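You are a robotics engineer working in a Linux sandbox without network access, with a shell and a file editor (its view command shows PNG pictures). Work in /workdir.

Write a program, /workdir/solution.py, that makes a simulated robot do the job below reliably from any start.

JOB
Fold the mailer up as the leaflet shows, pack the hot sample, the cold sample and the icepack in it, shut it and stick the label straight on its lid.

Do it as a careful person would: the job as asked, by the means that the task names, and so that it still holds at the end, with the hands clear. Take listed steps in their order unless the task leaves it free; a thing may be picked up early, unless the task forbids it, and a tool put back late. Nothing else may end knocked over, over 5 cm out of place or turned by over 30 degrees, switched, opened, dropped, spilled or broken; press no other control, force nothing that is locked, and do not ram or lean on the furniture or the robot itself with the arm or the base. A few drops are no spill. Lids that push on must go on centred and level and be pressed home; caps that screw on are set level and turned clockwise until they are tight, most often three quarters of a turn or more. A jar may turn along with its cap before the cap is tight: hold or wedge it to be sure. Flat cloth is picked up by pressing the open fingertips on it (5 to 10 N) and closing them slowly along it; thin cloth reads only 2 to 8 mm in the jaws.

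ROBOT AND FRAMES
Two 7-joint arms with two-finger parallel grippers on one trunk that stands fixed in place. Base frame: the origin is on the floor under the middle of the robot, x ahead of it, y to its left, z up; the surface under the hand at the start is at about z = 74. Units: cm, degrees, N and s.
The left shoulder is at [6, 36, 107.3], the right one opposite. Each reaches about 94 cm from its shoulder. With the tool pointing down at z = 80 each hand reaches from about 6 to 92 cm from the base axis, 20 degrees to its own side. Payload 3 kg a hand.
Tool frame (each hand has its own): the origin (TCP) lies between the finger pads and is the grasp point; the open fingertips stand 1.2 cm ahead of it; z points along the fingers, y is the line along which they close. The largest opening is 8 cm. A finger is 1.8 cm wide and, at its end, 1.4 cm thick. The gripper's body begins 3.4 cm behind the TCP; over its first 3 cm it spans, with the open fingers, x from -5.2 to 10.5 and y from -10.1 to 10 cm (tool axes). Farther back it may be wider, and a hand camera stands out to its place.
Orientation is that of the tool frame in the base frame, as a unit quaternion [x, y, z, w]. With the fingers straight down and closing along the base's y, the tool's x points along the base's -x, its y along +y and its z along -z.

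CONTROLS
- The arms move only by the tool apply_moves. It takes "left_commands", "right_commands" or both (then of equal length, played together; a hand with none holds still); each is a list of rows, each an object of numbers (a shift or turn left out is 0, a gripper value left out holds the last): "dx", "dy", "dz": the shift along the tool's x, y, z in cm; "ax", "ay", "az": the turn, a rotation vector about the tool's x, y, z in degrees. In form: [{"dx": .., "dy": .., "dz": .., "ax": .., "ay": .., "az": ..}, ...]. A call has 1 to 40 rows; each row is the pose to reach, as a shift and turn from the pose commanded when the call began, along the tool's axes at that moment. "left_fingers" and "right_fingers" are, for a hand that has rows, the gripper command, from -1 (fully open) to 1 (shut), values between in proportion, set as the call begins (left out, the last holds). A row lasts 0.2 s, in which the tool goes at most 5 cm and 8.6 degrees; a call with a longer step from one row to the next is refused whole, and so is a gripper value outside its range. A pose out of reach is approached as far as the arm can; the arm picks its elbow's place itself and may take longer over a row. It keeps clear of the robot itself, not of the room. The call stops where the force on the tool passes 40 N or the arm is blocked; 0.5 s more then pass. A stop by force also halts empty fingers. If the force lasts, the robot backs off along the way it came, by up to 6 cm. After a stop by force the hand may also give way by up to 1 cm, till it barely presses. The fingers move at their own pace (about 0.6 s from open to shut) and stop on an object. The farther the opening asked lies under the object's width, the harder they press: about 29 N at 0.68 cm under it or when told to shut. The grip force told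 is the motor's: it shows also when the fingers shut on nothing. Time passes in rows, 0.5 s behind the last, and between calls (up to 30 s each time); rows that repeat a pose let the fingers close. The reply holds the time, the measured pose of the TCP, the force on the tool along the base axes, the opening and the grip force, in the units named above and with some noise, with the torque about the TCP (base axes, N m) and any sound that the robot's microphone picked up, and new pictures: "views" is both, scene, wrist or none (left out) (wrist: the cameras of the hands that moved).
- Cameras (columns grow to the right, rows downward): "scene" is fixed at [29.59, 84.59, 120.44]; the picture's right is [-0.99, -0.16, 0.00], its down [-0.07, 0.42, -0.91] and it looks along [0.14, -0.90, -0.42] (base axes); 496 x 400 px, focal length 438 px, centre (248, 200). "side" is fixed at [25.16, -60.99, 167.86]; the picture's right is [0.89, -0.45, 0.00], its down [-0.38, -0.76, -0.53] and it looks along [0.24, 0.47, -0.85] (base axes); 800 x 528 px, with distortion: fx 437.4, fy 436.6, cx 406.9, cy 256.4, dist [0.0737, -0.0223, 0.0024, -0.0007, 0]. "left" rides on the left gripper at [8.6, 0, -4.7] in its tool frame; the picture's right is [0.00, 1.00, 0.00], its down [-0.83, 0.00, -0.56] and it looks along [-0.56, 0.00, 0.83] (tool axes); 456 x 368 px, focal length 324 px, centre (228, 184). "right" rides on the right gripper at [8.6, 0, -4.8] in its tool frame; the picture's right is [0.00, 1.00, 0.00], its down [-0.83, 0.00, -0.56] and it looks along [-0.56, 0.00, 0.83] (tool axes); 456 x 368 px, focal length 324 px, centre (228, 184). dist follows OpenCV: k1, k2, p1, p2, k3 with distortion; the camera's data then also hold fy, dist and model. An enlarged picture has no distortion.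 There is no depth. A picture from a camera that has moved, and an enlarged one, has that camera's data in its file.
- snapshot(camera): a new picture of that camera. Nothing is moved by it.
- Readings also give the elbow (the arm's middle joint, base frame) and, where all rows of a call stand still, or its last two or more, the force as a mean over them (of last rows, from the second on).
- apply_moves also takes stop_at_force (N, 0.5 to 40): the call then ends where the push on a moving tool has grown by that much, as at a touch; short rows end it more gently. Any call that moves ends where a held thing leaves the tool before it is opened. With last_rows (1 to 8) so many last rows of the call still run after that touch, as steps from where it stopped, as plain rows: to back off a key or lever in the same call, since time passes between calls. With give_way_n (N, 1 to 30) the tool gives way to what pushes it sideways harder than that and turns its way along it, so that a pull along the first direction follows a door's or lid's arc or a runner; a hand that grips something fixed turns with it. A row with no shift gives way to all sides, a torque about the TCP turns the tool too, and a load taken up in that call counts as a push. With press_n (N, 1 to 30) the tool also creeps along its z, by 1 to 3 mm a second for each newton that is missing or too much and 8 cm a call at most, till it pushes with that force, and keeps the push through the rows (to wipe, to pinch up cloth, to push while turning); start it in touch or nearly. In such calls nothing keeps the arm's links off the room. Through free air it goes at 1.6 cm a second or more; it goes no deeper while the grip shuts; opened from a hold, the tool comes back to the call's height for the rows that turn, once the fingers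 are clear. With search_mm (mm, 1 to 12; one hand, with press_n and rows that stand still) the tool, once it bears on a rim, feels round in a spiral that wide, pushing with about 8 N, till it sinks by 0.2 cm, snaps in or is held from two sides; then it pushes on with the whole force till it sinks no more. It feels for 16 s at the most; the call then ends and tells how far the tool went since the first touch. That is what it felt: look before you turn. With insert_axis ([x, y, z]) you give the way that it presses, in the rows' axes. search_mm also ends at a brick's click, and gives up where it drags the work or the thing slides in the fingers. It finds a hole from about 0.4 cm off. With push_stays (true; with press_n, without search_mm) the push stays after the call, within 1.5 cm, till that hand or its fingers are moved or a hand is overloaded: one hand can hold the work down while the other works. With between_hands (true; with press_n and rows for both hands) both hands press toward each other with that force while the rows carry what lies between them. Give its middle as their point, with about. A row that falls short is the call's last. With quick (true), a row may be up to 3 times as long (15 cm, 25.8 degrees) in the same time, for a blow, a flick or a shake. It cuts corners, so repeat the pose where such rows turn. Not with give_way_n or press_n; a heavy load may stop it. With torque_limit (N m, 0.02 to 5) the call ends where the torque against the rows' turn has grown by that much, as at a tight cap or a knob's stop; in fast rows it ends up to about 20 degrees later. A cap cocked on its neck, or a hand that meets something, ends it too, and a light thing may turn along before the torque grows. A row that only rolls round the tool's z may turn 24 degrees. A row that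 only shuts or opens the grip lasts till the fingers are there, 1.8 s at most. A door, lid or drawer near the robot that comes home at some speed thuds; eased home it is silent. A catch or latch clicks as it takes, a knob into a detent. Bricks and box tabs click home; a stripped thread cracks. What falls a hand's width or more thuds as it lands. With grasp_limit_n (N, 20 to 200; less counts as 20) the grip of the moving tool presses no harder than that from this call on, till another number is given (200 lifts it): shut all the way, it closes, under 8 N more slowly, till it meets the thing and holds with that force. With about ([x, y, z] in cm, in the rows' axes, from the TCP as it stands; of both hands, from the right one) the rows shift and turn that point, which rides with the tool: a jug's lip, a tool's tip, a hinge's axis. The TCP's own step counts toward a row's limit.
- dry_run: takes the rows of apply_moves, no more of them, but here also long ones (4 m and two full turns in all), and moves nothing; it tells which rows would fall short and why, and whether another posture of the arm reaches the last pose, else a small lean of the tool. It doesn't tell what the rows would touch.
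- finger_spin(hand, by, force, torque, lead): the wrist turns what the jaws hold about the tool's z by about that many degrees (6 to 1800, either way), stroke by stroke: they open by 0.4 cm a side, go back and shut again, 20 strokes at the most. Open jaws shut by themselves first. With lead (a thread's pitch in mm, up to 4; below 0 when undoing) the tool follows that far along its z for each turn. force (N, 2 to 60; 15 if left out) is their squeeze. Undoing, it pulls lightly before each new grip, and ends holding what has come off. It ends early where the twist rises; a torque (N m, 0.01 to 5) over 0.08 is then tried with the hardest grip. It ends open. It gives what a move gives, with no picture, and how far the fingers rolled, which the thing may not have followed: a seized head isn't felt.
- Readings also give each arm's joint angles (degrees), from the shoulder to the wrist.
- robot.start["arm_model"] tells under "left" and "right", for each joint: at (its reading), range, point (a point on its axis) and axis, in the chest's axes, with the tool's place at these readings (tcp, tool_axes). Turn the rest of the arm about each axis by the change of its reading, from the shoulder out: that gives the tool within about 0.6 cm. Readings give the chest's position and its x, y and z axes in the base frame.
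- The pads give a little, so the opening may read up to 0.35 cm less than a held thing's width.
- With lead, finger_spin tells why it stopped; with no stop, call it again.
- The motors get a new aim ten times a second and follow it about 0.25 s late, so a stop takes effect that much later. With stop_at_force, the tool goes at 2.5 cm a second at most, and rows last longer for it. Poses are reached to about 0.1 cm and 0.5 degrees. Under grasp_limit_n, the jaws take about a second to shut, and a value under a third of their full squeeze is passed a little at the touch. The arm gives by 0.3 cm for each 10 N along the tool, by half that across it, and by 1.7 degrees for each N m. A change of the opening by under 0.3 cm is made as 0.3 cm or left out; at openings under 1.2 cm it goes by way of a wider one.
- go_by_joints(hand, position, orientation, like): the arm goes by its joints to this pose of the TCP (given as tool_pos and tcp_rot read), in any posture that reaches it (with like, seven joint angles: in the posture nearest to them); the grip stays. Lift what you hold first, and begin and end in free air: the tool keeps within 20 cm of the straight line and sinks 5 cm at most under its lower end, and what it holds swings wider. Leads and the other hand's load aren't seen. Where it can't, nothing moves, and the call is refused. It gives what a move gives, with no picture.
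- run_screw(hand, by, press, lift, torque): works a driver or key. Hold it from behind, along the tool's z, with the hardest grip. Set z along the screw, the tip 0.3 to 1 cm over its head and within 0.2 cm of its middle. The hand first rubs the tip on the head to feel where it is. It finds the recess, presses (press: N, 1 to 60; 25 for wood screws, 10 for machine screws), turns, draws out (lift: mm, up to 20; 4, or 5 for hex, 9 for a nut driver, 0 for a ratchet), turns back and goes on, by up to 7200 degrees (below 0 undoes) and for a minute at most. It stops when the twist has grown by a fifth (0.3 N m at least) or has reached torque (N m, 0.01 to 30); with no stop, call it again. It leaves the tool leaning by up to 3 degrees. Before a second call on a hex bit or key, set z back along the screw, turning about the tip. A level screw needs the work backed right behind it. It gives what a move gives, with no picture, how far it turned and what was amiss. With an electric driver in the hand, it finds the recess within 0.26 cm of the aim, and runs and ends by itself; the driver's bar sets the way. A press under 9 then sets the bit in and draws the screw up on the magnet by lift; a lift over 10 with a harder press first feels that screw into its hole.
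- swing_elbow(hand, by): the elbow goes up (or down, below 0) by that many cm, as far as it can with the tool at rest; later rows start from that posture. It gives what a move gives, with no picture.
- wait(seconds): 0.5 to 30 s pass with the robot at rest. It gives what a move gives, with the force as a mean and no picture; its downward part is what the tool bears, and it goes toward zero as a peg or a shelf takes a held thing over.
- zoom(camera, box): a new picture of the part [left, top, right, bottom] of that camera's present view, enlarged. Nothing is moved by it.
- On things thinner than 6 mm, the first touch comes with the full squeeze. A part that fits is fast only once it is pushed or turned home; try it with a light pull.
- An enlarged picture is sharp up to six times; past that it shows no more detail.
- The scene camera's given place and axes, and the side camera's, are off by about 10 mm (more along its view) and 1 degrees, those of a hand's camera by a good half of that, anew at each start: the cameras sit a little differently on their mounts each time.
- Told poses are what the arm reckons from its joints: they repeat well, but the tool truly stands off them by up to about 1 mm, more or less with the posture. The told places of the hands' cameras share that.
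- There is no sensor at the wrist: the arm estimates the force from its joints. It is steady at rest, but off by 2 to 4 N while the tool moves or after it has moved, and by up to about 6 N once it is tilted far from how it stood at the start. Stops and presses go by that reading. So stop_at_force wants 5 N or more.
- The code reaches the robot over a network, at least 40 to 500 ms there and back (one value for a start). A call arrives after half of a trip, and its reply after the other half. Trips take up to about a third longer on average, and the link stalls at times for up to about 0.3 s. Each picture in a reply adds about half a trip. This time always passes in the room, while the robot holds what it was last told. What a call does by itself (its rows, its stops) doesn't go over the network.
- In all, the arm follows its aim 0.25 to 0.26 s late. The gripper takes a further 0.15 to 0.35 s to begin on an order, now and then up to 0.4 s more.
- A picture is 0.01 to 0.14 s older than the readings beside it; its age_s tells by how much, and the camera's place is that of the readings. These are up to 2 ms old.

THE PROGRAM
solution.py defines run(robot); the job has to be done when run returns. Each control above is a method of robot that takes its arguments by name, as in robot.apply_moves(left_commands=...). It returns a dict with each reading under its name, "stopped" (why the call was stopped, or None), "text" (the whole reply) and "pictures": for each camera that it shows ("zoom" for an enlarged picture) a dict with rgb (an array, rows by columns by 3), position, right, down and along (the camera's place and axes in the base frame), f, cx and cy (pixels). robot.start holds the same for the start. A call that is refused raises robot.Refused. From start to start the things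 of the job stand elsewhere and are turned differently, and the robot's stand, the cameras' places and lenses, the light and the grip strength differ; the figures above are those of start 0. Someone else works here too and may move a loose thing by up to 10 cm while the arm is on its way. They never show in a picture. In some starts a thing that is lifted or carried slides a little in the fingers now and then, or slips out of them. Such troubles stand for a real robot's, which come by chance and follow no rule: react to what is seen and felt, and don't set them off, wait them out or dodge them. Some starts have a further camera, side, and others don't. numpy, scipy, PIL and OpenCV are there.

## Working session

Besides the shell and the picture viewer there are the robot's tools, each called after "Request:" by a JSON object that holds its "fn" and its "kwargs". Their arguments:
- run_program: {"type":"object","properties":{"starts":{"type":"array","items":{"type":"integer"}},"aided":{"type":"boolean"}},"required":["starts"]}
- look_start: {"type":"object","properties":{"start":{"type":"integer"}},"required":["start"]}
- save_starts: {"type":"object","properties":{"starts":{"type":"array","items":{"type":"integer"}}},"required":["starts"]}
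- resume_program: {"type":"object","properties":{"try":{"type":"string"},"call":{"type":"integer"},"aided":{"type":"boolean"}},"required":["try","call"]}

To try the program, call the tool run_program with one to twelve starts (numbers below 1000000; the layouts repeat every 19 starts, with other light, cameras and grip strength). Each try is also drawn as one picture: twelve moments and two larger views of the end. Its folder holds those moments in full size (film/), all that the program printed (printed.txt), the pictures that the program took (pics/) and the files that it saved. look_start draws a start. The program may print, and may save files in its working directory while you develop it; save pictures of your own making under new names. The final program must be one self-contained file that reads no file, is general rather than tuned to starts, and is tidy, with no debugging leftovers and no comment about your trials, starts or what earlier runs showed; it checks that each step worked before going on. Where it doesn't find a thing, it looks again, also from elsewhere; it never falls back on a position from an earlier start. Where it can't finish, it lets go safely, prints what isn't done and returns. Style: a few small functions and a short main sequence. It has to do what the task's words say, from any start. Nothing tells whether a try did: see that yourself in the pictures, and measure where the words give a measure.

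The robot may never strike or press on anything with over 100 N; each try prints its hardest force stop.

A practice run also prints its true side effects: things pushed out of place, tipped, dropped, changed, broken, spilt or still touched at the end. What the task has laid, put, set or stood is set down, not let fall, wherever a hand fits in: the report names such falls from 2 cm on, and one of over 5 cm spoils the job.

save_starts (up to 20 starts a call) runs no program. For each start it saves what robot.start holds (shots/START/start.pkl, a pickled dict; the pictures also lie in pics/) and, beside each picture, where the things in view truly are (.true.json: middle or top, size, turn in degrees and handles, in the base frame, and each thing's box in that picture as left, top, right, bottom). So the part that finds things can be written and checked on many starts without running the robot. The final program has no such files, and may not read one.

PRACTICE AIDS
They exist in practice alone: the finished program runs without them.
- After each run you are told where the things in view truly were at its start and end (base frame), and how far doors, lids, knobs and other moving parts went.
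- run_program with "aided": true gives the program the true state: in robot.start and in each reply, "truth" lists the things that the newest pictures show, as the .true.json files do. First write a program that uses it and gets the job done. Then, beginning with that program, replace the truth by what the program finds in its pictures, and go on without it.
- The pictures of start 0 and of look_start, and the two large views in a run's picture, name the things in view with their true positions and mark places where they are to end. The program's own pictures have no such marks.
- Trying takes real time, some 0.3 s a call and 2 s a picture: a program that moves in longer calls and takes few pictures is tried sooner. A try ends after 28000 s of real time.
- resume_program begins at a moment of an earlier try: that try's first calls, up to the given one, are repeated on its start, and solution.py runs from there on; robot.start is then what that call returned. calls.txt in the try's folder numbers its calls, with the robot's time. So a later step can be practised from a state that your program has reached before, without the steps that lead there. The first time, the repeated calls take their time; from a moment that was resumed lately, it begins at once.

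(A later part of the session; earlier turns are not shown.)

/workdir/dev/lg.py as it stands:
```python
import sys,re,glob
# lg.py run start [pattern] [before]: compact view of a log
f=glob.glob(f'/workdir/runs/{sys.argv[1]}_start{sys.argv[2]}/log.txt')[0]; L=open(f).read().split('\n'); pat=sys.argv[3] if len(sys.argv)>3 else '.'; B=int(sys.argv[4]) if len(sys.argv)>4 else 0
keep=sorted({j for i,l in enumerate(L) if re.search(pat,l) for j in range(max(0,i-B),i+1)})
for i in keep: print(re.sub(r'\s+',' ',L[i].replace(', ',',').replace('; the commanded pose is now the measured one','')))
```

```bash
cd /workdir; for s in 16 12; do echo == $s; python3 dev/lg.py 096 $s 'STEP|shove|!!|REFUS|fit|find|pinch_front|press_label|stick_label' | sed -E 's/ q\[[^]]*\] e-?[0-9]+//g; s/raise_walls:[0-9]+//; s/square_up:[0-9]+//; s/np.float64//g; s/ (Lbe|Lfe|Liw|Low|Lwt|Rbe|Rfe|Riw|Row|Rwt)=[0-9]+//g' | cut -c1-200; done
```

```text
== 16
 find mailer [38.19 -7.24 1. ] 0.95 err[-0.31 0.06 -1. ]
 fit [38.47 -7.35 1.61] 0.97 err[-0.03 -0.05 -0.39]
STEP 0 find the mailer call=7 t=5.8 box[0. 0.1 0.1] 0.4 tilt0 ((23.5),(38.5),(-7.4))
 10 t=11.1 shove:552  L* F[1,2,1] o0.0 R* F[-2,0,1] o0.0 box[0. 0.1 0.1] 0.4 tilt0 
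 11 t=12.5 shove:553  L* F[1,-1,-1] o0.0 R* F[1,0,-1] o0.0 box[0. 0.1 0.1] 0.4 tilt0 
 14 t=14.5 shove:555  L* F[-1,0,2] o0.0 R* F[0,1,0] o0.0 box[0. 0.1 0.1] 0.4 tilt0 
 15 t=18.2 shove:556  L* F[-1,0,0] o0.0 R* F[0,1,0] o0.0 box[-5.5 6.7 0.2] -2.6 tilt0 
 16 t=19.6 shove:557  L* F[-1,2,1] o0.0 R* F[-2,0,0] o0.0 box[-5.5 6.7 0.2] -2.6 tilt0 
 find mailer [32.7 -0.84 -1. ] 0.96 err[-0.3 -0.14 0. ]
 fit [32.94 -0.71 -0.55] 0.8 err[-0.06 -0.01 0.45]
 20 t=27.3 pinch_front_wall:586  L* F[0,0,2] o7.98 R* F[0,0,-2] o0.0 box[0.1 0. 0.2] -0.4 tilt0 
 23 t=29.9 pinch_front_wall:589  L F[0,0,2] o7.98 R* F[-5,-3,11] o0.0 box[0.1 0. 0.2] -0.4 tilt0 
 24 t=31.4 pinch_front_wall:590  L* F[0,0,2] o7.98 R F[-6,-3,11] o0.0 box[0.1 0. 0.2] -0.4 tilt0 
 25 t=36.2 pinch_front_wall:591  L* F[-3,3,2] o8.0 R F[0,-2,8] o0.0 B=3 lid=4 box[0.4 0.2 1.9] -0.4 tilt9 
 26 t=38.3 pinch:211 pinch_front_wall:593 L* F[6,-1,3] o0.28 R F[-3,0,10] o0.0 B=7 F=30 lid=5 box[0.4 0.1 2.3] -0.4 tilt13 
STEP 1 fold up the front and back walls call=30 t=55.9 box[0.1 0.3 0.3] -0.4 tilt1 B=60 F=88 ((23.5),(32.9),(-0.7))
STEP 2 fold in the right ears call=41 t=82.9 box[0.1 0.3 0.2] 0.0 tilt0 B=64 F=89 ((23.5),(42.0),(0.0))
STEP 3 fold in the left ears call=60 t=123.9 box[0.2 0.1 0.1] -1.0 tilt0 B=62 F=89 ((23.5),(42.0),(0.0))
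 75 t=152.1 squeeze_flap_in:775 roll_side:801 L* F[0,-1,-1] o3.68 R F[-3,2,1] o0.28 F=87 box[-0.1 0. -0. ] 1.0 tilt87 !!['stopped in row 2 (left hand): the held thing left the tool']
 82 t=164.2 lock_flap:792 roll_side:802 L* F[2,10,0] o1.0 R F[-2,-2,12] o0.3 F=86 box[-0.2 0.1 -0. ] 2.0 tilt89 !!['heard: click,click']
STEP 4 roll in the left side call=86 t=169.7 box[-0.2 0.1 -0. ] 2.0 tilt89 B=90 F=86 ((23.5),(31.6),(4.0))
 114 t=218.2 lock_flap:792 roll_side:802 L F[-2,-3,11] o0.32 R* F[1,-1,0] o1.04 B=87 F=90 box[ 0.1 0.1 -0. ] 2.0 tilt86 !!['heard: click,click']
STEP 5 roll in the right side call=117 t=222.3 box[ 0. 0.2 -0. ] 2.0 tilt87 B=89 F=90 ((23.5),(31.6),(4.0))
STEP 6 stand the box up call=122 t=231.6 box[0. 0.4 0.3] 0.0 tilt2 B=89 F=90 ((23.5),(46.0),(0.0))
STEP 7 crease the tuck flap call=133 t=253.9 box[0. 0.6 0.1] 0.0 tilt0 F=90 lid=-18 tuck=60 ((23.5),(46.0),(0.0))
 find hot sample [56.53 29.85 13. ] 0.74 err[ 0.03 -0.05 1. ]
 find hot sample [56.36 29.79 13. ] 0.82 err[-0.14 -0.11 1. ]
 fit [46.39 0.68 0.4 ] 0.87 err[0.39 0.08 0.4 ]
STEP 8 pack the hot sample call=148 t=275.6 box[-0.4 -0.1 0.1] -0.4 tilt0 F=90 lid=-18 hot[ 0.4 -5.2 1.1]/-0/0 ((23.5),(46.4),(0.7))
 find cold sample [54.57 37.03 14. ] 0.68 err[-0.03 -0.07 -1. ]
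 find cold sample [54.47 36.98 15. ] 0.81 err[-0.13 -0.12 0. ]
 fit [46.41 0.69 0.48] 0.97 err[0.41 0.09 0.48]
STEP 9 pack the cold sample call=163 t=297.8 box[-0.4 -0.1 0.1] -0.5 tilt0 lid=-18 tuck=60 hot[ 0.3 -5.4 1.1]/-0/0 col[0.3 0. 1.1]/-0/0 ((23.5),(46.4),(0.7))
 find icepack [52.61 44.3 18. ] 0.89 err[-0.09 -0.1 0. ]
 find icepack [52.55 44.24 17. ] 0.91 err[-0.15 -0.16 -1. ]
 fit [46.4 0.68 0.42] 1.0 err[0.4 0.08 0.42]
STEP 10 pack the icepack call=178 t=319.2 box[-0.4 -0.1 0.1] -0.4 tilt0 lid=-18 tuck=60 hot[ 0.4 -5.4 1.1]/-0/0 col[ 0.4 -0.5 1.1]/-0/0 ice[0.4 5.1 1.1]/1/0 ((23.5),(46.4),(0.7))
 fit [46.37 0.65 0.5 ] 1.0 err[0.37 0.05 0.5 ]
STEP 11 crease the wings call=194 t=352.8 box[-0.1 -0.1 0.2] 0.5 tilt0 B=90 Lwing=172 lid=-20 Rwing=172 tuck=60 hot[ 0.6 -5.4 1.2]/-1/0 col[ 0.6 -0.5 1.2]/0/0 ice[0.7 5.2 1.2]/0/0 ((23.5),(46.4),(0.7)
 fit [46.21 0.44 1.75] 1.0 err[ 0.21 -0.06 -0.25]
STEP 12 shut the lid call=213 t=387.5 box[-0.2 0.1 0.1] 0.2 tilt0 B=91 F=89 Lwing=101 lid=90 Rwing=101 tuck=89 col[-0. -0.4 1.1]/0/0 ((23.5),(46.2),(0.4))
 find label [ 46.07 -41.23 155. ] 0.9 err[-0.13 -0.03 0. ]
 find label [ 46.45 -41.3 -25. ] 0.88 err[ 0.25 -0.1 0. ]
STEP 13 peel off the label call=228 t=410.4 B=91 F=89 Lwing=101 lid=90 tuck=89 ((23.5),(46.2),(0.4))
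 231 t=414.4 stick_label:1049 L F[0,0,0] o7.0 R* F[-1,0,1] o0.04 B=91 F=89 Lwing=101 lid=90 tuck=89 
 fit [46.21 0.42 1.81] 1.0 err[ 0.21 -0.08 -0.19]
 233 t=417.9 stick_label:1058 L F[1,1,1] o7.0 R* F[0,-2,-2] o0.04 B=91 F=89 Lwing=101 lid=90 tuck=89 
 234 t=423.3 stick_label:1060 L F[1,0,1] o7.0 R* F[-2,-1,-1] o0.04 B=91 F=89 Lwing=101 lid=90 tuck=89 
 235 t=425.6 stick_label:1061 L F[1,0,1] o7.0 R* F[0,2,-1] o4.16 B=91 F=89 Lwing=101 lid=90 tuck=89 
 236 t=427.1 stick_label:1062 L F[0,0,1] o7.0 R* F[-4,-2,9] o4.08 B=91 F=89 Lwing=101 lid=92 tuck=88 
 237 t=428.6 stick_label:1064 L F[1,0,1] o7.0 R* F[2,2,7] o5.52 B=91 F=89 Lwing=101 lid=91 tuck=88 
 238 t=430.2 stick_label:1064 L F[1,0,0] o7.0 R* F[0,1,7] o6.84 B=91 F=89 Lwing=101 lid=91 tuck=88 
 239 t=431.8 stick_label:1064 L F[0,0,1] o7.0 R* F[2,1,6] o7.98 B=91 F=89 Lwing=101 lid=91 tuck=88 
 240 t=433.1 stick_label:1065 L F[0,0,2] o7.0 R* F[-1,1,0] o7.96 B=91 F=89 Lwing=101 lid=91 tuck=88 
STEP 14 stick the label on call=240 t=433.1 B=91 F=89 Lwing=101 lid=91 tuck=88 lab[-0. -1.1 6.4]/-81/2 ((23.5),(46.2),(0.4))
 243 t=435.6 regroup:218 press_label:1075 L F[0,2,1] o7.0 R* F[-1,0,0] o7.96 B=91 F=89 Lwing=101 lid=91 tuck=88 
 244 t=437.5 press_label:1077 L F[0,2,2] o7.0 R* F[0,0,0] o0.0 B=91 F=89 Lwing=101 lid=91 tuck=88 
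 245 t=440.0 press_label:1078 L F[0,2,2] o7.0 R* F[0,-1,0] o0.0 B=91 F=89 Lwing=101 lid=91 tuck=88 
 246 t=441.5 press_label:1077 L F[1,2,1] o7.0 R* F[-1,1,0] o0.0 B=91 F=89 Lwing=101 lid=91 tuck=88 
 247 t=444.0 press_label:1078 L F[1,2,1] o7.0 R* F[-1,-1,0] o0.0 B=91 F=89 Lwing=101 lid=91 tuck=88 
 248 t=445.5 press_label:1077 L F[2,1,0] o7.0 R* F[-3,1,1] o0.0 B=91 F=89 Lwing=101 lid=91 tuck=88 
 249 t=448.0 press_label:1078 L F[1,1,0] o7.0 R* F[-1,0,0] o0.0 B=91 F=89 Lwing=101 lid=91 tuck=88 
 250 t=450.2 press_label:1079 L F[0,0,1] o7.0 R* F[0,-1,0] o8.0 B=91 F=89 Lwing=101 lid=91 tuck=88 
 fit [46.82 0.63 2.01] 0.91 err[0.82 0.13 0.01]
 find label [46.26 -0.74 12.01] 0.9 err[-0.04 -0.04 1.01]
STEP 15 press the label on call=254 t=450.2 B=91 F=89 Lwing=101 lid=91 Rwing=101 tuck=88 lab[-0.6 -1.3 6.4]/-81/2 ((23.5),(46.8),(0.6))
== 12
 find mailer [ 51.34 -16.05 5. ] 0.8 err[-1.06 0.05 -2. ]
 fit [ 52.4 -15.97 7.1 ] 0.62 err[0. 0.13 0.1 ]
STEP 0 find the mailer call=7 t=5.8 box[-0. -0.1 0.1] -0.1 tilt0 ((33.5),(52.4),(-16.0))
 10 t=12.0 shove:552  L* F[0,-2,-1] o0.0 R* F[-2,0,0] o0.0 box[-0. -0.1 0.1] -0.1 tilt0 
 11 t=13.2 shove:553  L* F[-1,-1,1] o0.0 R* F[-2,1,0] o0.0 box[-0. -0.1 0.1] -0.1 tilt0 
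 14 t=15.3 shove:555  L* F[0,-1,1] o0.0 R* F[-2,-1,-1] o0.0 box[-0. -0.1 0.1] -0.1 tilt0 
 15 t=19.0 shove:556  L* F[-2,0,-1] o0.0 R* F[-1,0,-2] o0.0 box[-9.5 9.6 0.2] -7.1 tilt0 
 16 t=20.2 shove:557  L* F[0,-2,0] o0.0 R* F[-2,0,-2] o0.0 box[-9.5 9.6 0.2] -7.1 tilt0 
 find mailer [42.7 -6.34 1. ] 0.96 err[-0.2 0.06 1. ]
 fit [42.83 -6.23 0.33] 0.8 err[-0.07 0.17 0.33]
 20 t=28.2 pinch_front_wall:586  L* F[-1,-1,0] o8.0 R* F[-1,0,1] o0.0 box[ 0.1 -0.2 0.2] -0.3 tilt0 
 23 t=30.9 pinch_front_wall:589  L F[0,-1,0] o8.0 R* F[-6,-1,9] o0.0 box[ 0.1 -0.2 0.2] -0.3 tilt0 
 24 t=32.3 pinch_front_wall:590  L* F[0,-1,-1] o8.0 R F[-4,-1,9] o0.0 box[ 0.1 -0.2 0.2] -0.3 tilt0 
 25 t=37.4 pinch_front_wall:591  L* F[0,-1,-2] o8.0 R F[0,0,7] o0.0 B=2 lid=3 tuck=2 box[0.5 0.1 2. ] -1.3 tilt8 
 26 t=39.7 pinch:211 pinch_front_wall:593 L* F[6,-2,-2] o0.27 R F[-3,0,8] o0.0 B=6 F=32 lid=4 box[0.4 0.2 2.2] -1.3 tilt12 
 29 t=50.0  L* F[3,-5,13] o0.27 R F[-1,2,-1] o0.0 B=138 F=4 Low=-3 lid=3 box[ 3.1 0.7 -1.8] -0.3 tilt141 !!['left hand out of reach,approached as far as the arm can: row 13 (row 13: the arm is stretch
 30 t=50.8  L* F[3,-6,14] o0.27 R* F[-1,2,-1] o0.0 B=138 F=4 Low=-3 lid=3 box[ 3.1 0.7 -1.8] -0.3 tilt141 !!['left hand out of reach,approached as far as the arm can: row 1 (row 1: the arm is stretche
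STEP 1 fold up the front and back walls call=31 t=57.4 box[0.3 0.4 0.1] 0.7 tilt0 B=62 F=89 ((33.5),(42.8),(-6.2))
STEP 2 fold in the right ears call=42 t=82.9 box[0.5 0.4 0.2] 1.0 tilt0 B=63 F=88 ((33.5),(42.0),(-5.5))
STEP 3 fold in the left ears call=61 t=123.5 box[0.3 0.3 0.1] -1.0 tilt0 B=62 F=89 ((33.5),(42.0),(-5.5))
 76 t=152.8 squeeze_flap_in:775 roll_side:801 L* F[-1,-1,3] o3.63 R F[2,0,4] o0.29 F=86 box[-0.2 0. -0. ] 1.0 tilt88 !!['stopped in row 2 (left hand): the held thing left the tool']
 78 t=155.3 squeeze_flap_in:775 roll_side:801 L* F[-1,0,4] o2.74 R F[2,0,6] o0.29 F=86 box[-0.2 0.1 -0. ] 2.0 tilt88 !!['stopped in row 2 (left hand): the held thing left the tool']
 80 t=158.4 squeeze_flap_in:775 roll_side:801 L* F[0,1,4] o1.7 R F[1,-3,8] o0.29 F=85 box[-0.2 0. -0. ] 2.0 tilt89 !!['stopped in row 2 (left hand): the held thing left the tool']
 84 t=165.1 lock_flap:792 roll_side:802 L* F[1,8,4] o1.02 R F[2,-6,16] o0.29 F=87 box[-0.2 0.1 -0. ] 2.0 tilt89 !!['heard: click,click']
STEP 4 roll in the left side call=88 t=170.6 box[-0.3 0.3 -0. ] 2.0 tilt89 B=89 F=88 ((33.5),(35.0),(-3.5))
 114 t=216.8 lock_flap:792 roll_side:802 L F[-3,-7,12] o0.29 R* F[7,5,2] o0.93 B=88 F=88 box[-0.3 0.1 -0. ] 2.0 tilt87 !!['heard: click,click']
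STEP 5 roll in the right side call=118 t=223.9 box[-0.2 0.2 -0. ] 2.0 tilt88 B=89 F=89 ((33.5),(35.0),(-3.5))
STEP 6 stand the box up call=123 t=233.1 box[0. 0.4 0.5] -1.0 tilt2 B=89 F=91 ((33.5),(46.0),(-3.5))
STEP 7 crease the tuck flap call=134 t=256.2 box[0. 0.4 0.1] -1.0 tilt0 F=90 lid=-19 tuck=60 ((33.5),(46.0),(-3.5))
 find hot sample [ 48.69 26.75 -118. ] 0.78 err[-0.31 -0.15 -1. ]
 find hot sample [ 48.97 27.24 -118. ] 0.84 err[-0.03 0.34 -1. ]
 fit [46.35 -2.81 -0.08] 0.72 err[0.35 0.29 0.92]
STEP 8 pack the hot sample call=149 t=281.7 box[-0.3 -0.3 0.1] -0.9 tilt0 lid=-19 tuck=60 hot[ 0.4 -5.4 1.1]/0/0 ((33.5),(46.3),(-2.8))
 find cold sample [ 55.55 23.65 -117. ] 0.85 err[-0.35 -0.15 -3. ]
 find cold sample [ 55.81 24.03 -114. ] 0.82 err[-0.09 0.23 -0. ]
 fit [46.3 -2.81 0.03] 0.75 err[0.3 0.29 1.03]
STEP 9 pack the cold sample call=164 t=307.3 box[-0.3 -0.3 0.1] -1.0 tilt0 lid=-19 tuck=60 hot[ 0.4 -5.6 1.1]/1/0 col[ 0.1 -0.1 1.1]/-0/0 ((33.5),(46.3),(-2.8))
 find icepack [62.17 20.77 67. ] 0.7 err[-0.53 0.17 -2. ]
 find icepack [62.54 20.96 69. ] 0.93 err[-0.16 0.36 0. ]
 fit [46.31 -2.8 -0.02] 0.74 err[0.31 0.3 0.98]
STEP 10 pack the icepack call=179 t=330.5 box[-0.3 -0.3 0.1] -1.0 tilt0 lid=-18 tuck=60 hot[ 0.4 -5.6 1.1]/1/0 col[ 0.2 -0.7 1.1]/0/0 ice[0.2 5. 1.1]/-1/0 ((33.5),(46.3),(-2.8))
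 fit [46.29 -2.81 -0.03] 0.75 err[0.29 0.29 0.97]
 193 t=359.8 crease_wings:932 L* F[2,2,-1] o1.82 R* F[0,0,2] o2.02 B=90 Lwing=161 lid=-22 Rwing=155 tuck=60 box[-0.7 1.3 0.3] -3.0 tilt1 !!['stopped in row 3 (left hand): the held thing left the tool'
STEP 11 crease the wings call=196 t=364.4 box[-0.2 0.7 0.2] 0.0 tilt0 B=90 Lwing=172 lid=-20 Rwing=172 tuck=60 hot[ 0.5 -4.3 1.2]/-1/0 col[0.3 0.7 1.2]/0/0 ice[0.2 6.3 1.2]/0/0 ((33.5),(46.3),(-2.8))
 207 t=384.9 tuck_in:973 shut_lid:990 L* F[0,-2,3] o4.21 R* F[0,3,2] o4.24 B=91 F=90 Lwing=102 lid=68 Rwing=101 tuck=112 box[0.5 0.7 0.1] 0.0 tilt0 !!['stopped in row 6 (left hand): the held thing lef
 fit [46.8 -1.76 0.32] 1.0 err[0.2 0.34 0.32]
STEP 12 shut the lid call=216 t=400.3 B=91 F=89 Lwing=102 lid=91 Rwing=101 tuck=89 ((33.5),(46.8),(-1.8))
 find label [ 58.9 -52.03 25. ] 0.96 err[0.1 0.07 0. ]
 find label [ 58.6 -52.03 25. ] 0.98 err[-0.2 0.07 0. ]
STEP 13 peel off the label call=231 t=423.2 B=91 F=89 Lwing=102 lid=91 tuck=89 ((33.5),(46.8),(-1.8))
 234 t=431.4 stick_label:1049 L F[0,-1,0] o7.02 R* F[0,0,0] o0.03 B=91 F=89 Lwing=102 lid=91 tuck=89 
 fit [46.79 -1.79 0.31] 1.0 err[0.19 0.31 0.31]
 236 t=435.9 stick_label:1058 L F[2,-1,-1] o7.02 R* F[-4,1,-1] o0.03 B=91 F=89 Lwing=102 lid=91 tuck=89 
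 237 t=440.6 stick_label:1060 L F[2,-1,-1] o7.02 R* F[-3,0,-1] o0.03 B=91 F=89 Lwing=102 lid=91 tuck=89 
 238 t=443.0 stick_label:1061 L F[1,-2,-2] o7.02 R* F[-1,0,0] o4.18 B=91 F=89 Lwing=102 lid=91 tuck=89 
 239 t=444.5 stick_label:1062 L F[0,-2,-1] o7.02 R* F[0,-2,8] o4.16 B=91 F=89 Lwing=102 lid=91 tuck=88 
 240 t=446.1 stick_label:1064 L F[0,-1,-1] o7.02 R* F[2,1,8] o5.47 B=91 F=89 Lwing=102 lid=91 tuck=88 
 241 t=447.1 stick_label:1064 L F[0,-1,0] o7.02 R* F[3,1,7] o6.82 B=91 F=89 Lwing=101 lid=91 tuck=88 
 242 t=448.7 stick_label:1064 L F[1,-1,-1] o7.02 R* F[3,0,6] o8.0 B=91 F=89 Lwing=101 lid=91 tuck=88 
 243 t=450.0 stick_label:1065 L F[1,-2,-2] o7.02 R* F[-1,0,0] o8.0 B=91 F=89 Lwing=101 lid=91 tuck=88 
STEP 14 stick the label on call=243 t=450.0 B=91 F=89 Lwing=101 lid=91 tuck=88 lab[-0.3 -1.9 6.4]/-91/2 ((33.5),(46.8),(-1.8))
 246 t=454.8 regroup:218 press_label:1075 L F[0,-1,-1] o7.02 R* F[0,0,0] o8.0 B=91 F=89 Lwing=101 lid=91 tuck=88 
 247 t=456.3 press_label:1077 L F[0,-1,-1] o7.02 R* F[-1,0,0] o0.0 B=91 F=89 Lwing=101 lid=91 tuck=88 
 248 t=458.7 press_label:1078 L F[0,-1,-1] o7.02 R* F[0,-1,0] o0.0 B=91 F=89 Lwing=101 lid=91 tuck=88 
 249 t=460.2 press_label:1077 L F[0,-1,-1] o7.02 R* F[0,-1,1] o0.0 B=91 F=89 Lwing=101 lid=91 tuck=88 
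 250 t=462.7 press_label:1078 L F[0,-1,-1] o7.02 R* F[0,-1,-2] o0.0 B=91 F=89 Lwing=101 lid=91 tuck=88 
 251 t=464.3 press_label:1077 L F[0,-1,-1] o7.02 R* F[1,-1,-1] o0.0 B=91 F=89 Lwing=101 lid=91 tuck=88 
 252 t=466.8 press_label:1078 L F[0,-1,0] o7.02 R* F[0,-1,-1] o0.0 B=91 F=89 Lwing=101 lid=91 tuck=88 
 253 t=469.8 press_label:1079 L F[-1,-2,0] o7.02 R* F[0,0,0] o7.95 B=91 F=89 Lwing=101 lid=91 tuck=88 
 fit [46.95 -1.76 -0.4 ] 0.74 err[ 0.35 0.34 -0.4 ]
 find label [46.54 -3.43 0.6 ] 0.87 err[-0.06 0.27 1.6 ]
STEP 15 press the label on call=258 t=469.8 B=91 F=89 Lwing=101 lid=91 Rwing=101 tuck=88 lab[-0.3 -1.9 6.4]/-91/2 ((33.5),(46.9),(-1.8))
```

```bash
cd /workdir; ls runs/096_start1; sed -n 26,34p runs/096_start1/calls.txt | cut -c1-300; ls runs/096_start1/pics | sed -n 22,50p | grep png | tr '\n' ' '; ls runs/096_start16/pics | grep png | tail -22 | tr '\n' ' '; cat runs/024_start0/printed.txt | cut -c1-200 | head -8; cut -c1-200 dev/e58.py | head; cut -c1-200 runs/058*/printed.txt | head -20
```

```text
calls.txt
film
film.png
log.txt
pics
printed.txt
solution.py
steps.pkl
26 40.4 s apply_moves
27 42.8 s apply_moves
28 46.2 s apply_moves
29 48.4 s apply_moves
30 48.5 s snapshot
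31 48.7 s snapshot
32 51.7 s apply_moves
33 51.8 s snapshot
34 51.9 s snapshot
010_side.png 014_left.png 015_right.png 022_left.png 023_right.png 025_left.png 026_right.png 032_left.png 037_left.png 038_right.png 041_left.png 042_right.png 047_left.png 052_left.png 053_right.png 240_left.png 240_right.png 241_left.png 241_right.png 244_left.png 245_left.png 246_scene.png 247_side.png 249_right.png 251_right.png 259_right.png 262_scene.png 263_side.png 265_left.png 275_scene.png 276_side.png 285_left.png 286_right.png 287_left.png 288_right.png 289_scene.png 290_side.png press tip [ 2.97 -0.02  0.34] F [-0.4 -0.9  6.3] Fo [ 0.4 -0.1  0.8] 8.01 (array([0. , 0. , 0.1]), -117.0, 0)  
STOPPED stopped in row 8 (right hand): the force on the tool passed its limit at 40 N (the readings are from after the stop); the commanded pose is now the measured one
dragged tip [ 7.94 -4.73  0.32] F [0.3 0.3 0.7] Fo [ 0.3 -0.1  0.3] 8.01 (array([ 8. , -6.1,  0.2]), -120.0, 0)  
now [38.3 -3.1 74. ] -30.0
[drag] t=None ([38.3, -3.1, 74.1], -120.0, 0)  | flat: B,F,Lbe,Lfe,Liw,Low,Lwt,Rfe,Row,Rwt
pre tip [-13.    -3.49   5.82] F [ 3.5 -0.6  1.5] Fo [ 0.5 -0.2  0.6] 8.01 (array([0. , 0. , 0.1]), -120.0, 0)  
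off right 3.04 [26.38 -0.15 78.95] [28.18 -1.3  76.78] [55.9, 26.6, 20.3, 137.5, -69.2, 65.6, 73.5] ['chest axes: [[1.0, 0.0, 0.0008], [0.0, 1.0, -0.0001], [-0.0008, 0.0001, 1.0]]']
in tip [-11.8   -3.41   4.95] F [-18.4 -10.2  32.4] Fo [ 0.4 -0.1  0.3] 7.8 (array([0. , 0. , 0.1]), -120.0, 0)  
HIDE=set(); JOINTS=True
def main(b):
    m,V=survey(b); g=M((23+9.2,-2),0)
    shove(b,m,g)
    b.go(left=[eye(1,g.p(0,4,0),30,70,25)],views='wrist'); x=fit_flat([view(b,1)],[*g.o[:2],0])[0]; m=M(x[:2],x[2]); print(x)
    crease_back(b,m)
    park(b,m,-1); m=carry(b,m,1,(38,0)); print(m.o,m.ang)
    reset(b,-1,(m.p(0,-27,20),tool(m,-1)),OUT)
    back_ear(b,m,-1,B=65); front_ear(b,m,-1); park(b,m,-1)
    m=carry(b,m,1,(42,0)); print(m.o,m.ang); take(b,m,-1); park(b,m,1)
[-5.83 -8.6   3.28]
push tip [ 9.07  5.04 19.68] F [ 1.6 -0.5  1. ] Fo [-3.4 -1.3 19.7] 0.0 (array([0.1, 0.1, 0.2]), -87.0, 0) B=83.7 F=89.7 lid=2.0 Rbe=73.4  
83.8
push tip [ 7.06  5.   19.66] F [1.2 1.6 0.7] Fo [-4.6 -1.6 20.8] 0.0 (array([0.1, 0.1, 0.2]), -87.0, 0) B=88.0 F=89.7 lid=2.8 Rbe=73.4  
88.0 2.6
push tip [ 6.06  5.   19.67] F [1.9 1.  0.5] Fo [-2.8 -1.4 19. ] 0.0 (array([0. , 0.1, 0.2]), -87.0, 0) B=90.4 F=89.6 lid=3.1 Rbe=73.4  
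90.4 3.0
push tip [ 5.02  5.03 19.59] F [1.6 1.1 1.4] Fo [-2.7 -1.7 18.3] 0.0 (array([0. , 0.1, 0.2]), -87.0, 0) F=89.5 lid=4.7 Rbe=73.4  
None 4.6
pitch 2 tip [-5.74 -8.58  1.98] F [-4.6 -2.4 20.5] Fo [1.6 1.7 1.5] 0.28 (array([0. , 0.1, 0.2]), -87.0, 0) F=91.1 lid=4.6 Rbe=73.4  
[0.34, -0.2, -0.01]
pitch 3 tip [-5.67 -8.57  2.  ] F [-7.8 -2.7 23.1] Fo [1.8 1.2 1.1] 0.26 (array([0. , 0.1, 0.1]), -87.0, 0) F=92.3 lid=4.6 Rbe=73.4  
[-0.31, -0.25, -0.06]
pitch 4 tip [-5.69 -8.57  2.  ] F [-6.3 -4.7 21.6] Fo [1.6 1.4 1.3] 0.28 (array([0. , 0.1, 0.1]), -87.0, 0) F=92.3 lid=4.6 Rbe=73.4  
[0.33, -0.33, -0.02]
pitch 5 tip [-5.69 -8.57  1.99] F [-5.6 -2.  22.4] Fo [1.5 1.1 1.6] 0.28 (array([0. , 0.1, 0.1]), -87.0, 0) F=92.4 lid=4.6 Rbe=73.4  
[-0.38, -0.43, -0.03]
pitch 6 tip [-5.7  -8.57  1.99] F [-10.2  -0.6  23.9] Fo [1.6 1.4 1.4] 0.3 (array([0.1, 0.1, 0.1]), -87.0, 0) F=92.4 lid=4.7 Rbe=73.4  
[-0.01, -0.49, 0.01]
[pressed] t=None ([43.4, -5.8, 74.1], -87.0, 0) F=92 lid=5 Rbe=73 Rfe=71 | flat: Lwing,Riw,Rwing,Row,Rwt,tuck
```

```bash
cd /workdir; cat dev/src/p1.py
```

```text
"""Fold the mailer, pack the two samples and the icepack, shut it and stick the label on its lid.

Lengths are in cm, angles in degrees. A side is +1 (left) or -1 (right), for the hands and for the mailer's halves.
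The mailer's frame lies under the middle of its floor: u points from the front wall to the lid, v to the left, w up.
"""
import re

import cv2
import numpy as np
from scipy.ndimage import distance_transform_edt, gaussian_filter, map_coordinates
from scipy.optimize import least_squares
from scipy.spatial.transform import Rotation

LEFT, RIGHT = 1, -1
HAND = {LEFT: "left", RIGHT: "right"}
X, Y, UP = np.eye(3)
SHOULDER = {LEFT: np.array([6, 36, 107.3]), RIGHT: np.array([6, -36, 107.3])}
TABLE = 74.0
TRIES = 4

# The mailer: card thickness, height of the creases in it, half sizes of the floor, height of the walls.
CARD, CREASE, FRONT, FLANK, WALL = 0.28, 0.14, 5.9, 10.3, 6.3
LID, LID_TOP = 11.5, 6.5
HALF_BLANK = [(-12.2, 1.05), (-12.2, 9.98), (-12, 9.98), (-11.8, 13), (-10.38, 15.5), (-6.03, 15.42), (-6.03, 16.62),
              (-5.65, 16.62), (-5.33, 23.48), (5.33, 23.48), (5.65, 16.62), (6.03, 16.62), (6.03, 15.42),
              (10.38, 15.5), (11.8, 13), (12, 9.98), (12.35, 9.2), (12.97, 10.98), (14.12, 12.36), (15.58, 13.54),
              (17.3, 14.6), (21.12, 14.6), (23.02, 9.2), (23.75, 9.2), (23.75, 8.75), (27.63, 8.75), (28.76, 8.1),
              (29.35, 6.96)]
BLANK = np.array(HALF_BLANK + [(u, -v) for u, v in HALF_BLANK[::-1]])

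# The gripper: how far the tips stand ahead of the tool point, and a finger's half width and thickness.
TIP, FINGER_X, FINGER_Y = 1.2, 0.875, 1.4
SHUT, OPEN = 0.0, 8.0

# Joint angles with the elbow high: the camera turned to the robot, turned outwards, and reaching in from the side.
PLAIN = [25, -15, 0, 150, 0, 40, 25]
CAMERA_OUT = [24, -10, -8, 149, 0, 42, -73]
SIDEWAYS = [41, 15, -25, 139, 86, 53, 36]


class Trouble(Exception):
    """A step has gone wrong."""


class Missed(Trouble):
    """A step has gone wrong in such a way that it can be begun again."""


# ---------------------------------------------------------------------------------------------------------- geometry

def rotation(axis, angle):
    return Rotation.from_rotvec(np.radians(angle) * np.asarray(axis)).as_matrix()


def ray(angle):
    return np.array([np.cos(np.radians(angle)), np.sin(np.radians(angle))])


def rectangle(u0, u1, v0, v1):
    return np.array([(u0, v0), (u0, v1), (u1, v1), (u1, v0)], float)


class Frame:
    """A place with three axes u, v, w: that of a thing, a camera or a tool."""

    def __init__(self, origin, axes):
        self.origin, self.axes = np.asarray(origin, float), axes
        self.u, self.v, self.w = axes.T
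        self.x, self.y = self.origin[:2]
        self.heading = np.degrees(np.arctan2(self.u[1], self.u[0]))

    def at(self, u, v, w):
        return self.origin + self.axes @ (u, v, w)

    def spread(self, points):
        """Points (u, v) of this frame's plane, in the base frame."""
        return self.origin + points @ self.axes[:, :2].T

    def local(self, point):
        return (point - self.origin) @ self.axes

    def shifted(self, u=0.0, v=0.0, w=0.0):
        return Frame(self.at(u, v, w), self.axes)

    def moved(self, offset):
        return Frame(self.origin + offset, self.axes)

    def turned(self, axis, angle, pivot):
        turn = rotation(axis, angle)
        return Frame(pivot + turn @ (self.origin - pivot), turn @ self.axes)

    def way_to(self, other):
        """The shift and the rotation vector that lead to the other frame, in this frame's axes."""
        return self.local(other.origin), Rotation.from_matrix(self.axes.T @ other.axes).as_rotvec(degrees=True)

    def apart(self, other):
        return [np.linalg.norm(part) for part in self.way_to(other)]

    def towards(self, other, share):
        shift, turn = self.way_to(other)
        return Frame(self.at(*share * shift), self.axes @ rotation(turn, share))

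    def tool(self, side, yaw=0.0, out=0.0, back=0.0):
        """Axes of a tool pointing down, its camera turned outwards by yaw, leaning outwards and back."""
        down = np.column_stack([-self.u, self.v, -self.w])
        return rotation(self.v, -back) @ rotation(self.u, -side * out) @ rotation(self.w, -side * yaw) @ down


def lying(x, y, heading=0.0, z=TABLE):
    return Frame((x, y, z), rotation(UP, heading))


def touching(point, axes, spot=(0, 0, TIP)):
    """The tool pose that brings a spot of the tool to a point."""
    return Frame(point - axes @ spot, axes)


def viewing(side, target, distance, yaw=0.0, tilt=0.0):
    """The tool pose from which its camera looks at a target, tilted from straight down."""
    axes = lying(0, 0).tool(side, yaw) @ rotation(Y, 34 - tilt)
    return touching(np.asarray(target), axes, (8.6 - 0.56 * distance, 0, -4.7 + 0.83 * distance))


# -------------------------------------------------------------------------------------------------------------- arms

class Arms:
    """Moves both hands along tool poses given in the base frame."""

    def __init__(self, robot):
        self.robot, self.reading, self.clicks = robot, robot.start, 0
        self.aim = {side: self.pose(side) for side in HAND}
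        self.mount = {side: np.zeros(6) for side in HAND}
        self.gain = {}

    def pose(self, side):
        turn = Rotation.from_quat(self.reading[HAND[side] + "_tcp_rot"])
        return Frame(self.reading[HAND[side] + "_tool_pos"], turn.as_matrix())

    def opening(self, side):
        return self.reading[HAND[side] + "_opening"]

    def view(self, side):
        picture = self.robot.snapshot(camera=HAND[side])["pictures"][HAND[side]]
        if side not in self.gain:
            self.gain[side] = balance(np.asarray(picture["rgb"], np.float32))
        return View(picture, self.gain[side], self.mount[side])

    def look(self, *sides):
        return [self.view(side) for side in sides]

    def rows(self, paths, step, turn, least):
        """Cut the hands' paths into common rows of at most the given step and turn."""
        rows, last = [], self.aim
        for i in range(max(map(len, paths.values()))):
            goal = {side: path[min(i, len(path) - 1)] for side, path in paths.items()}
            ways = np.array([last[side].apart(goal[side]) for side in goal])
            count = max(least, int(np.ceil((ways / (step, turn)).max())))
            rows += [{side: last[side].towards(goal[side], (k + 1) / count) for side in goal} for k in range(count)]
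            last = goal
        return rows

    def send(self, rows, grips, **options):
        """Play the rows; returns why they were cut short, if they were."""
        orders = {HAND[side] + "_fingers": 1 - width / 4 for side, width in grips.items()}
        for side in rows[0]:
            ways = [np.concatenate(self.aim[side].way_to(row[side])).tolist() for row in rows]
            orders[HAND[side] + "_commands"] = [dict(zip(("dx", "dy", "dz", "ax", "ay", "az"), way)) for way in ways]
        return self.note(self.robot.apply_moves(**orders, **options), rows[-1])

    def note(self, reading, aims):
        self.reading = reading
        self.clicks += "".join(re.findall("heard.*", reading["text"])).count("click")
        cut = reading["stopped"] or "".join(re.findall("out of reach.*", reading["text"]))
        self.aim.update({side: self.pose(side) for side in (HAND if reading["stopped"] else aims)} if cut else aims)
        return cut

    def move(self, paths, grips=None, step=4.8, turn=8.3, rows=1, slip=None):
        """Lead hands along their paths together. If a thing leaves the fingers, raise slip, or without one go on."""
        plan = self.rows(paths, step, turn, rows)
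        while plan:
            resting = dict(self.aim)
            cut = self.send(plan[:40], {side: float(width) for side, width in (grips or {}).items()})
            done = int(re.search(r"row (\d+)|$", cut)[1] or 0)
            if not cut:
                plan = plan[40:]
            elif "held thing" in cut and slip:
                raise slip("it slipped from the fingers")
            elif "held thing" in cut:
                plan = self.rejoin(plan[done:] or plan[-1:], resting)
            elif re.search(r"short by 0\.\d+ cm and [0-5]\.", cut):
                plan = plan[done:] and self.rejoin(plan[done:], resting)
            else:
                raise Trouble(cut)

    def rejoin(self, rows, resting):
        """The rows that are left after a stop, with a hand that has none going back to where it rested."""
        return self.rows({side: [row.get(side, resting[side]) for row in rows] for side in HAND}, 4.8, 8.3, 1)

    def go(self, side, *poses, grip=None, **options):
        self.move({side: poses}, None if grip is None else {side: grip}, **options)

    def both(self, path, grip=None, **options):
        grips = None if grip is None else dict.fromkeys(HAND, grip)
        self.move({side: path(side) for side in HAND}, grips, **options)

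    def grip(self, width, *sides):
        self.move({side: [self.aim[side]] for side in sides}, dict.fromkeys(sides, width), rows=4)

    def pinch(self, *sides, failure=Trouble):
        """Shut the fingers and make sure that one sheet of card is between them."""
        self.grip(SHUT, *sides)
        if not all(0.15 < self.opening(side) < 0.6 for side in sides):
            raise failure("the fingers did not get hold of the card")

    def regroup(self, side, pose, posture):
        """Go to a pose in free air, if possible in a posture that leaves the joints room for what follows."""
        try:
            reading = self.robot.go_by_joints(hand=HAND[side], position=pose.origin.tolist(), like=posture,
                                              orientation=Rotation.from_matrix(pose.axes).as_quat().tolist())
        except self.robot.Refused:
            return self.go(side, pose)
        cut = self.note(reading, {side: pose})
        if cut:
            raise Trouble(cut)

    def withdraw(self):
        """Set down what the left hand may be carrying, let go of everything and lift both hands clear."""
        if self.opening(LEFT) > 3 and self.reading["left_gripper_force"] > 10:
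            down = self.aim[LEFT].moved((TABLE + 2.3 - self.aim[LEFT].origin[2]) * UP)
            self.send(self.rows({LEFT: [down]}, 1, 8, 1)[:40], {}, stop_at_force=6)
        for side in HAND:
            back = self.aim[side].shifted(w=-3)
            way_out = [self.aim[side]] * 4 + [back, back.moved(max(0, TABLE + 14 - back.origin[2]) * UP)]
            self.send(self.rows({side: way_out}, 3, 8, 1), {side: min(self.opening(side) + 1.5, OPEN)})
```

```bash
cd /workdir; cat dev/src/p2.py
```

```text
# ------------------------------------------------------------------------------------------------------------ vision

def excess(rgb, more, less):
    return (rgb[..., more] - rgb[..., less]) / (rgb.sum(-1) + 30)


def wood(rgb):
    return excess(rgb, 0, 2) > 0.06


def balance(rgb):
    """Gains that take out a camera's colour cast, from a picture that mostly shows the wooden table."""
    tint = np.median(rgb[wood(rgb)], 0)
    return np.float32((1.21, 1.025, 0.765)) * tint.mean() / tint


def card(rgb):
    return excess(rgb, 2, 0) > 0.12


def red(rgb):
    return excess(rgb, 0, 1) > 0.12


def blue(rgb):
    return excess(rgb, 2, 1) > np.where(rgb[..., 2] > 110, 0.07, 0.15)


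def teal(rgb):
    return (excess(rgb, 1, 0) > 0.09) & (excess(rgb, 2, 1) < 0.05)


def white(rgb):
    return (abs(excess(rgb, 2, 0)) < 0.06) & (rgb.min(-1) > 120)


class Thing:
    """What is known of a thing beforehand: coloured patches on its top, the height of that top, and its width."""

    def __init__(self, name, colour, patches, top, width=None):
        self.name, self.colour, self.patches, self.top, self.width = name, colour, patches, top, width


BAND_AND_CAP = [rectangle(-3.35, 1.65, 0.25, 1.6), rectangle(2.4, 4.0, -0.8, 0.8)]
MAILER = Thing("mailer", card, [BLANK], TABLE + CARD)
HOT = Thing("hot sample", red, BAND_AND_CAP, TABLE + 2.05, 4.0)
COLD = Thing("cold sample", blue, BAND_AND_CAP, TABLE + 2.05, 4.0)
ICEPACK = Thing("icepack", teal, [rectangle(-4.1, 4.1, -2.2, 2.2)], TABLE + 1.6, 4.4)
LABEL = Thing("label", white, [rectangle(-5, 5, -3, 3)], TABLE + 7.5)


class View:
    """A hand camera's picture, with the correction (shift and turn) of that camera's mount."""

    def __init__(self, picture, gain, mount):
        self.picture, self.mount = picture, mount
        self.rgb = gain * gaussian_filter(np.asarray(picture["rgb"], np.float32), (0.7, 0.7, 0))

    def camera(self):
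        told = Frame(self.picture["position"], np.column_stack([self.picture[k] for k in ("right", "down", "along")]))
        return Frame(told.at(*self.mount[:3]), told.axes @ rotation(self.mount[3:], 1))

    def project(self, points):
        seen = self.camera().local(points)
        centre = np.array([self.picture["cx"], self.picture["cy"]]) - 0.5
        return centre + self.picture["f"] * seen[..., :2] / np.maximum(seen[..., 2:], 0.01)

    def read(self, pixels):
        """The colours at these pixels; not a number outside the picture."""
        where = [pixels[..., 1], pixels[..., 0]]
        return np.stack([map_coordinates(self.rgb[..., c], where, order=1, cval=np.nan) for c in range(3)], -1)


def votes(views, colour, points):
    """For each point, from 1 where all views that show it see this colour there, to -1 where none does."""
    seen = np.array([view.read(view.project(points)) for view in views])
    shown = np.isfinite(seen[..., 0]).sum(0)
    return ((2 * colour(seen).sum(0) - shown) / np.maximum(shown, 1)).astype(np.float32)


def grid(xs, ys, z):
    return np.stack(np.broadcast_arrays(xs[:, None], ys[None, :], z), -1)


def stencil(patch, heading, cell, radius):
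    """Weights that add up to 1/2 on the patch and to -1/2 on a rim around it."""
    corners = radius + lying(0, 0, heading).spread(patch)[:, 1::-1] / cell
    inside = cv2.fillPoly(np.zeros((2 * radius + 1,) * 2, np.uint8), [np.int32(16 * corners)], 1, shift=4)
    rim = cv2.dilate(inside, np.ones((3, 3), np.uint8), iterations=radius // 10) - inside
    return (inside / inside.sum() - rim / rim.sum()).astype(np.float32) / 2


def find(views, thing, near, reach, turn=180.0, top=None):
    """Where a thing's patches fit the pictures best, and how well (1 is perfect)."""
    size = 1.2 * np.linalg.norm(np.vstack(thing.patches), axis=1).max()
    top = top or thing.top
    for radius, notch in ((30, 5), (100, 1)):
        cell = size / radius
        span = cell * np.arange(-(int(reach / cell) + radius), int(reach / cell) + radius + 1)
        seen, fits = votes(views, thing.colour, grid(near.x + span, near.y + span, top)), []
        seen = cv2.morphologyEx(seen, cv2.MORPH_CLOSE, np.ones((3, 3)), iterations=round(0.2 / cell))
        for heading in near.heading + notch * np.arange(-(turn // notch), turn // notch + 1):
            match = np.prod([cv2.matchTemplate(seen, stencil(patch, heading, cell, radius), cv2.TM_CCORR).clip(0)
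                             for patch in thing.patches], 0) ** (1 / len(thing.patches))
            i, j = np.unravel_index(match.argmax(), match.shape)
            fits.append((match[i, j], near.x + span[i + radius], near.y + span[j + radius], heading))
        quality, *place = max(fits)
        near, reach, turn = lying(*place, top), 3 * cell, notch
    return near, quality


def along(outline, gap=0.6):
    """Points along the edges of a closed outline that runs clockwise, and its outward normals there."""
    points, normals = [], []
    for a, b in zip(outline, np.roll(outline, -1, 0)):
        length = np.linalg.norm(b - a)
        for share in np.linspace(0.4 / length, 1 - 0.4 / length, int(length / gap) if length > 1.2 else 0):
            points.append(a + share * (b - a))
            normals.append((a[1] - b[1], b[0] - a[0]) / length)
    return np.array(points), np.array(normals)


def card_edges(view, points, normals, reach):
    """Where card gives way to wood near these points: which were found, their pixels, the normals in the picture."""
    pixels = view.project(points)
    tangent = view.project(points + 0.1 * np.cross(normals, UP)) - pixels
    across = tangent[:, ::-1] * (1, -1) / np.linalg.norm(tangent, axis=1)[:, None]
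    across *= np.sign((across * (view.project(points + 0.1 * normals) - pixels)).sum(1))[:, None]
    steps = np.arange(-reach - 3, reach + 3.01, 0.5)
    line = view.read(pixels[:, None] + steps[:, None] * across[:, None])
    tint = line[..., 2] - line[..., 0]
    drop = np.nan_to_num(tint[:, 4:-8] - tint[:, 8:-4]) * card(line[:, :-12]) * wood(line[:, 12:])
    best = drop.argmax(1).clip(1, drop.shape[1] - 2)
    before, peak, after = (drop[np.arange(len(best)), best + k] for k in (-1, 0, 1))
    found = (peak > 20) & (peak >= before) & (peak >= after)
    shift = steps[best + 6] + 0.25 * (before - after) / np.minimum(before - 2 * peak + after, -1e-6)
    return found, pixels + shift[:, None] * across, across


def silhouette(view, box, edge, height):
    """Points and normals of an edge as the camera sees it: the top of walls that face away, else their foot."""
    points, normals = box.spread(edge[0]), box.spread(edge[1]) - box.origin
    facing = ((view.camera().origin - points) * normals).sum(1) > 0
    return points + np.where(facing, CREASE, height)[:, None] * UP, normals


def fit_edge(views, box, edge, height, reaches, mounts=()):
    """Fit the mailer's place, and any given camera mounts, to its edge; also tells the least share that a view saw."""
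    def placed(x):
        for i, mount in enumerate(mounts):
            mount[:] = x[3 + 6 * i:9 + 6 * i]
        return [silhouette(view, lying(*x[:3]), edge, height) for view in views]

    def misfit(x):
        gaps = [((view.project(points) - pixels) * across).sum(1)[found]
                for view, (points, _), (found, pixels, across) in zip(views, placed(x), seen)]
        return np.concatenate(gaps + [1.2 * x[3:], 0.05 * (x[:3] - start[:3])])

    x = start = np.concatenate([(box.x, box.y, box.heading), *mounts])
    for reach in reaches:
        seen = [card_edges(view, *shape, reach) for view, shape in zip(views, placed(x))]
        x = least_squares(misfit, x, loss="cauchy", f_scale=0.15 * reach).x
    shown = [np.isfinite(view.read(view.project(points))[:, 0]).sum() for view, (points, _) in zip(views, placed(x))]
    return lying(*x[:3]), min(found.sum() / max(count, 10) for (found, _, _), count in zip(seen, shown))
```

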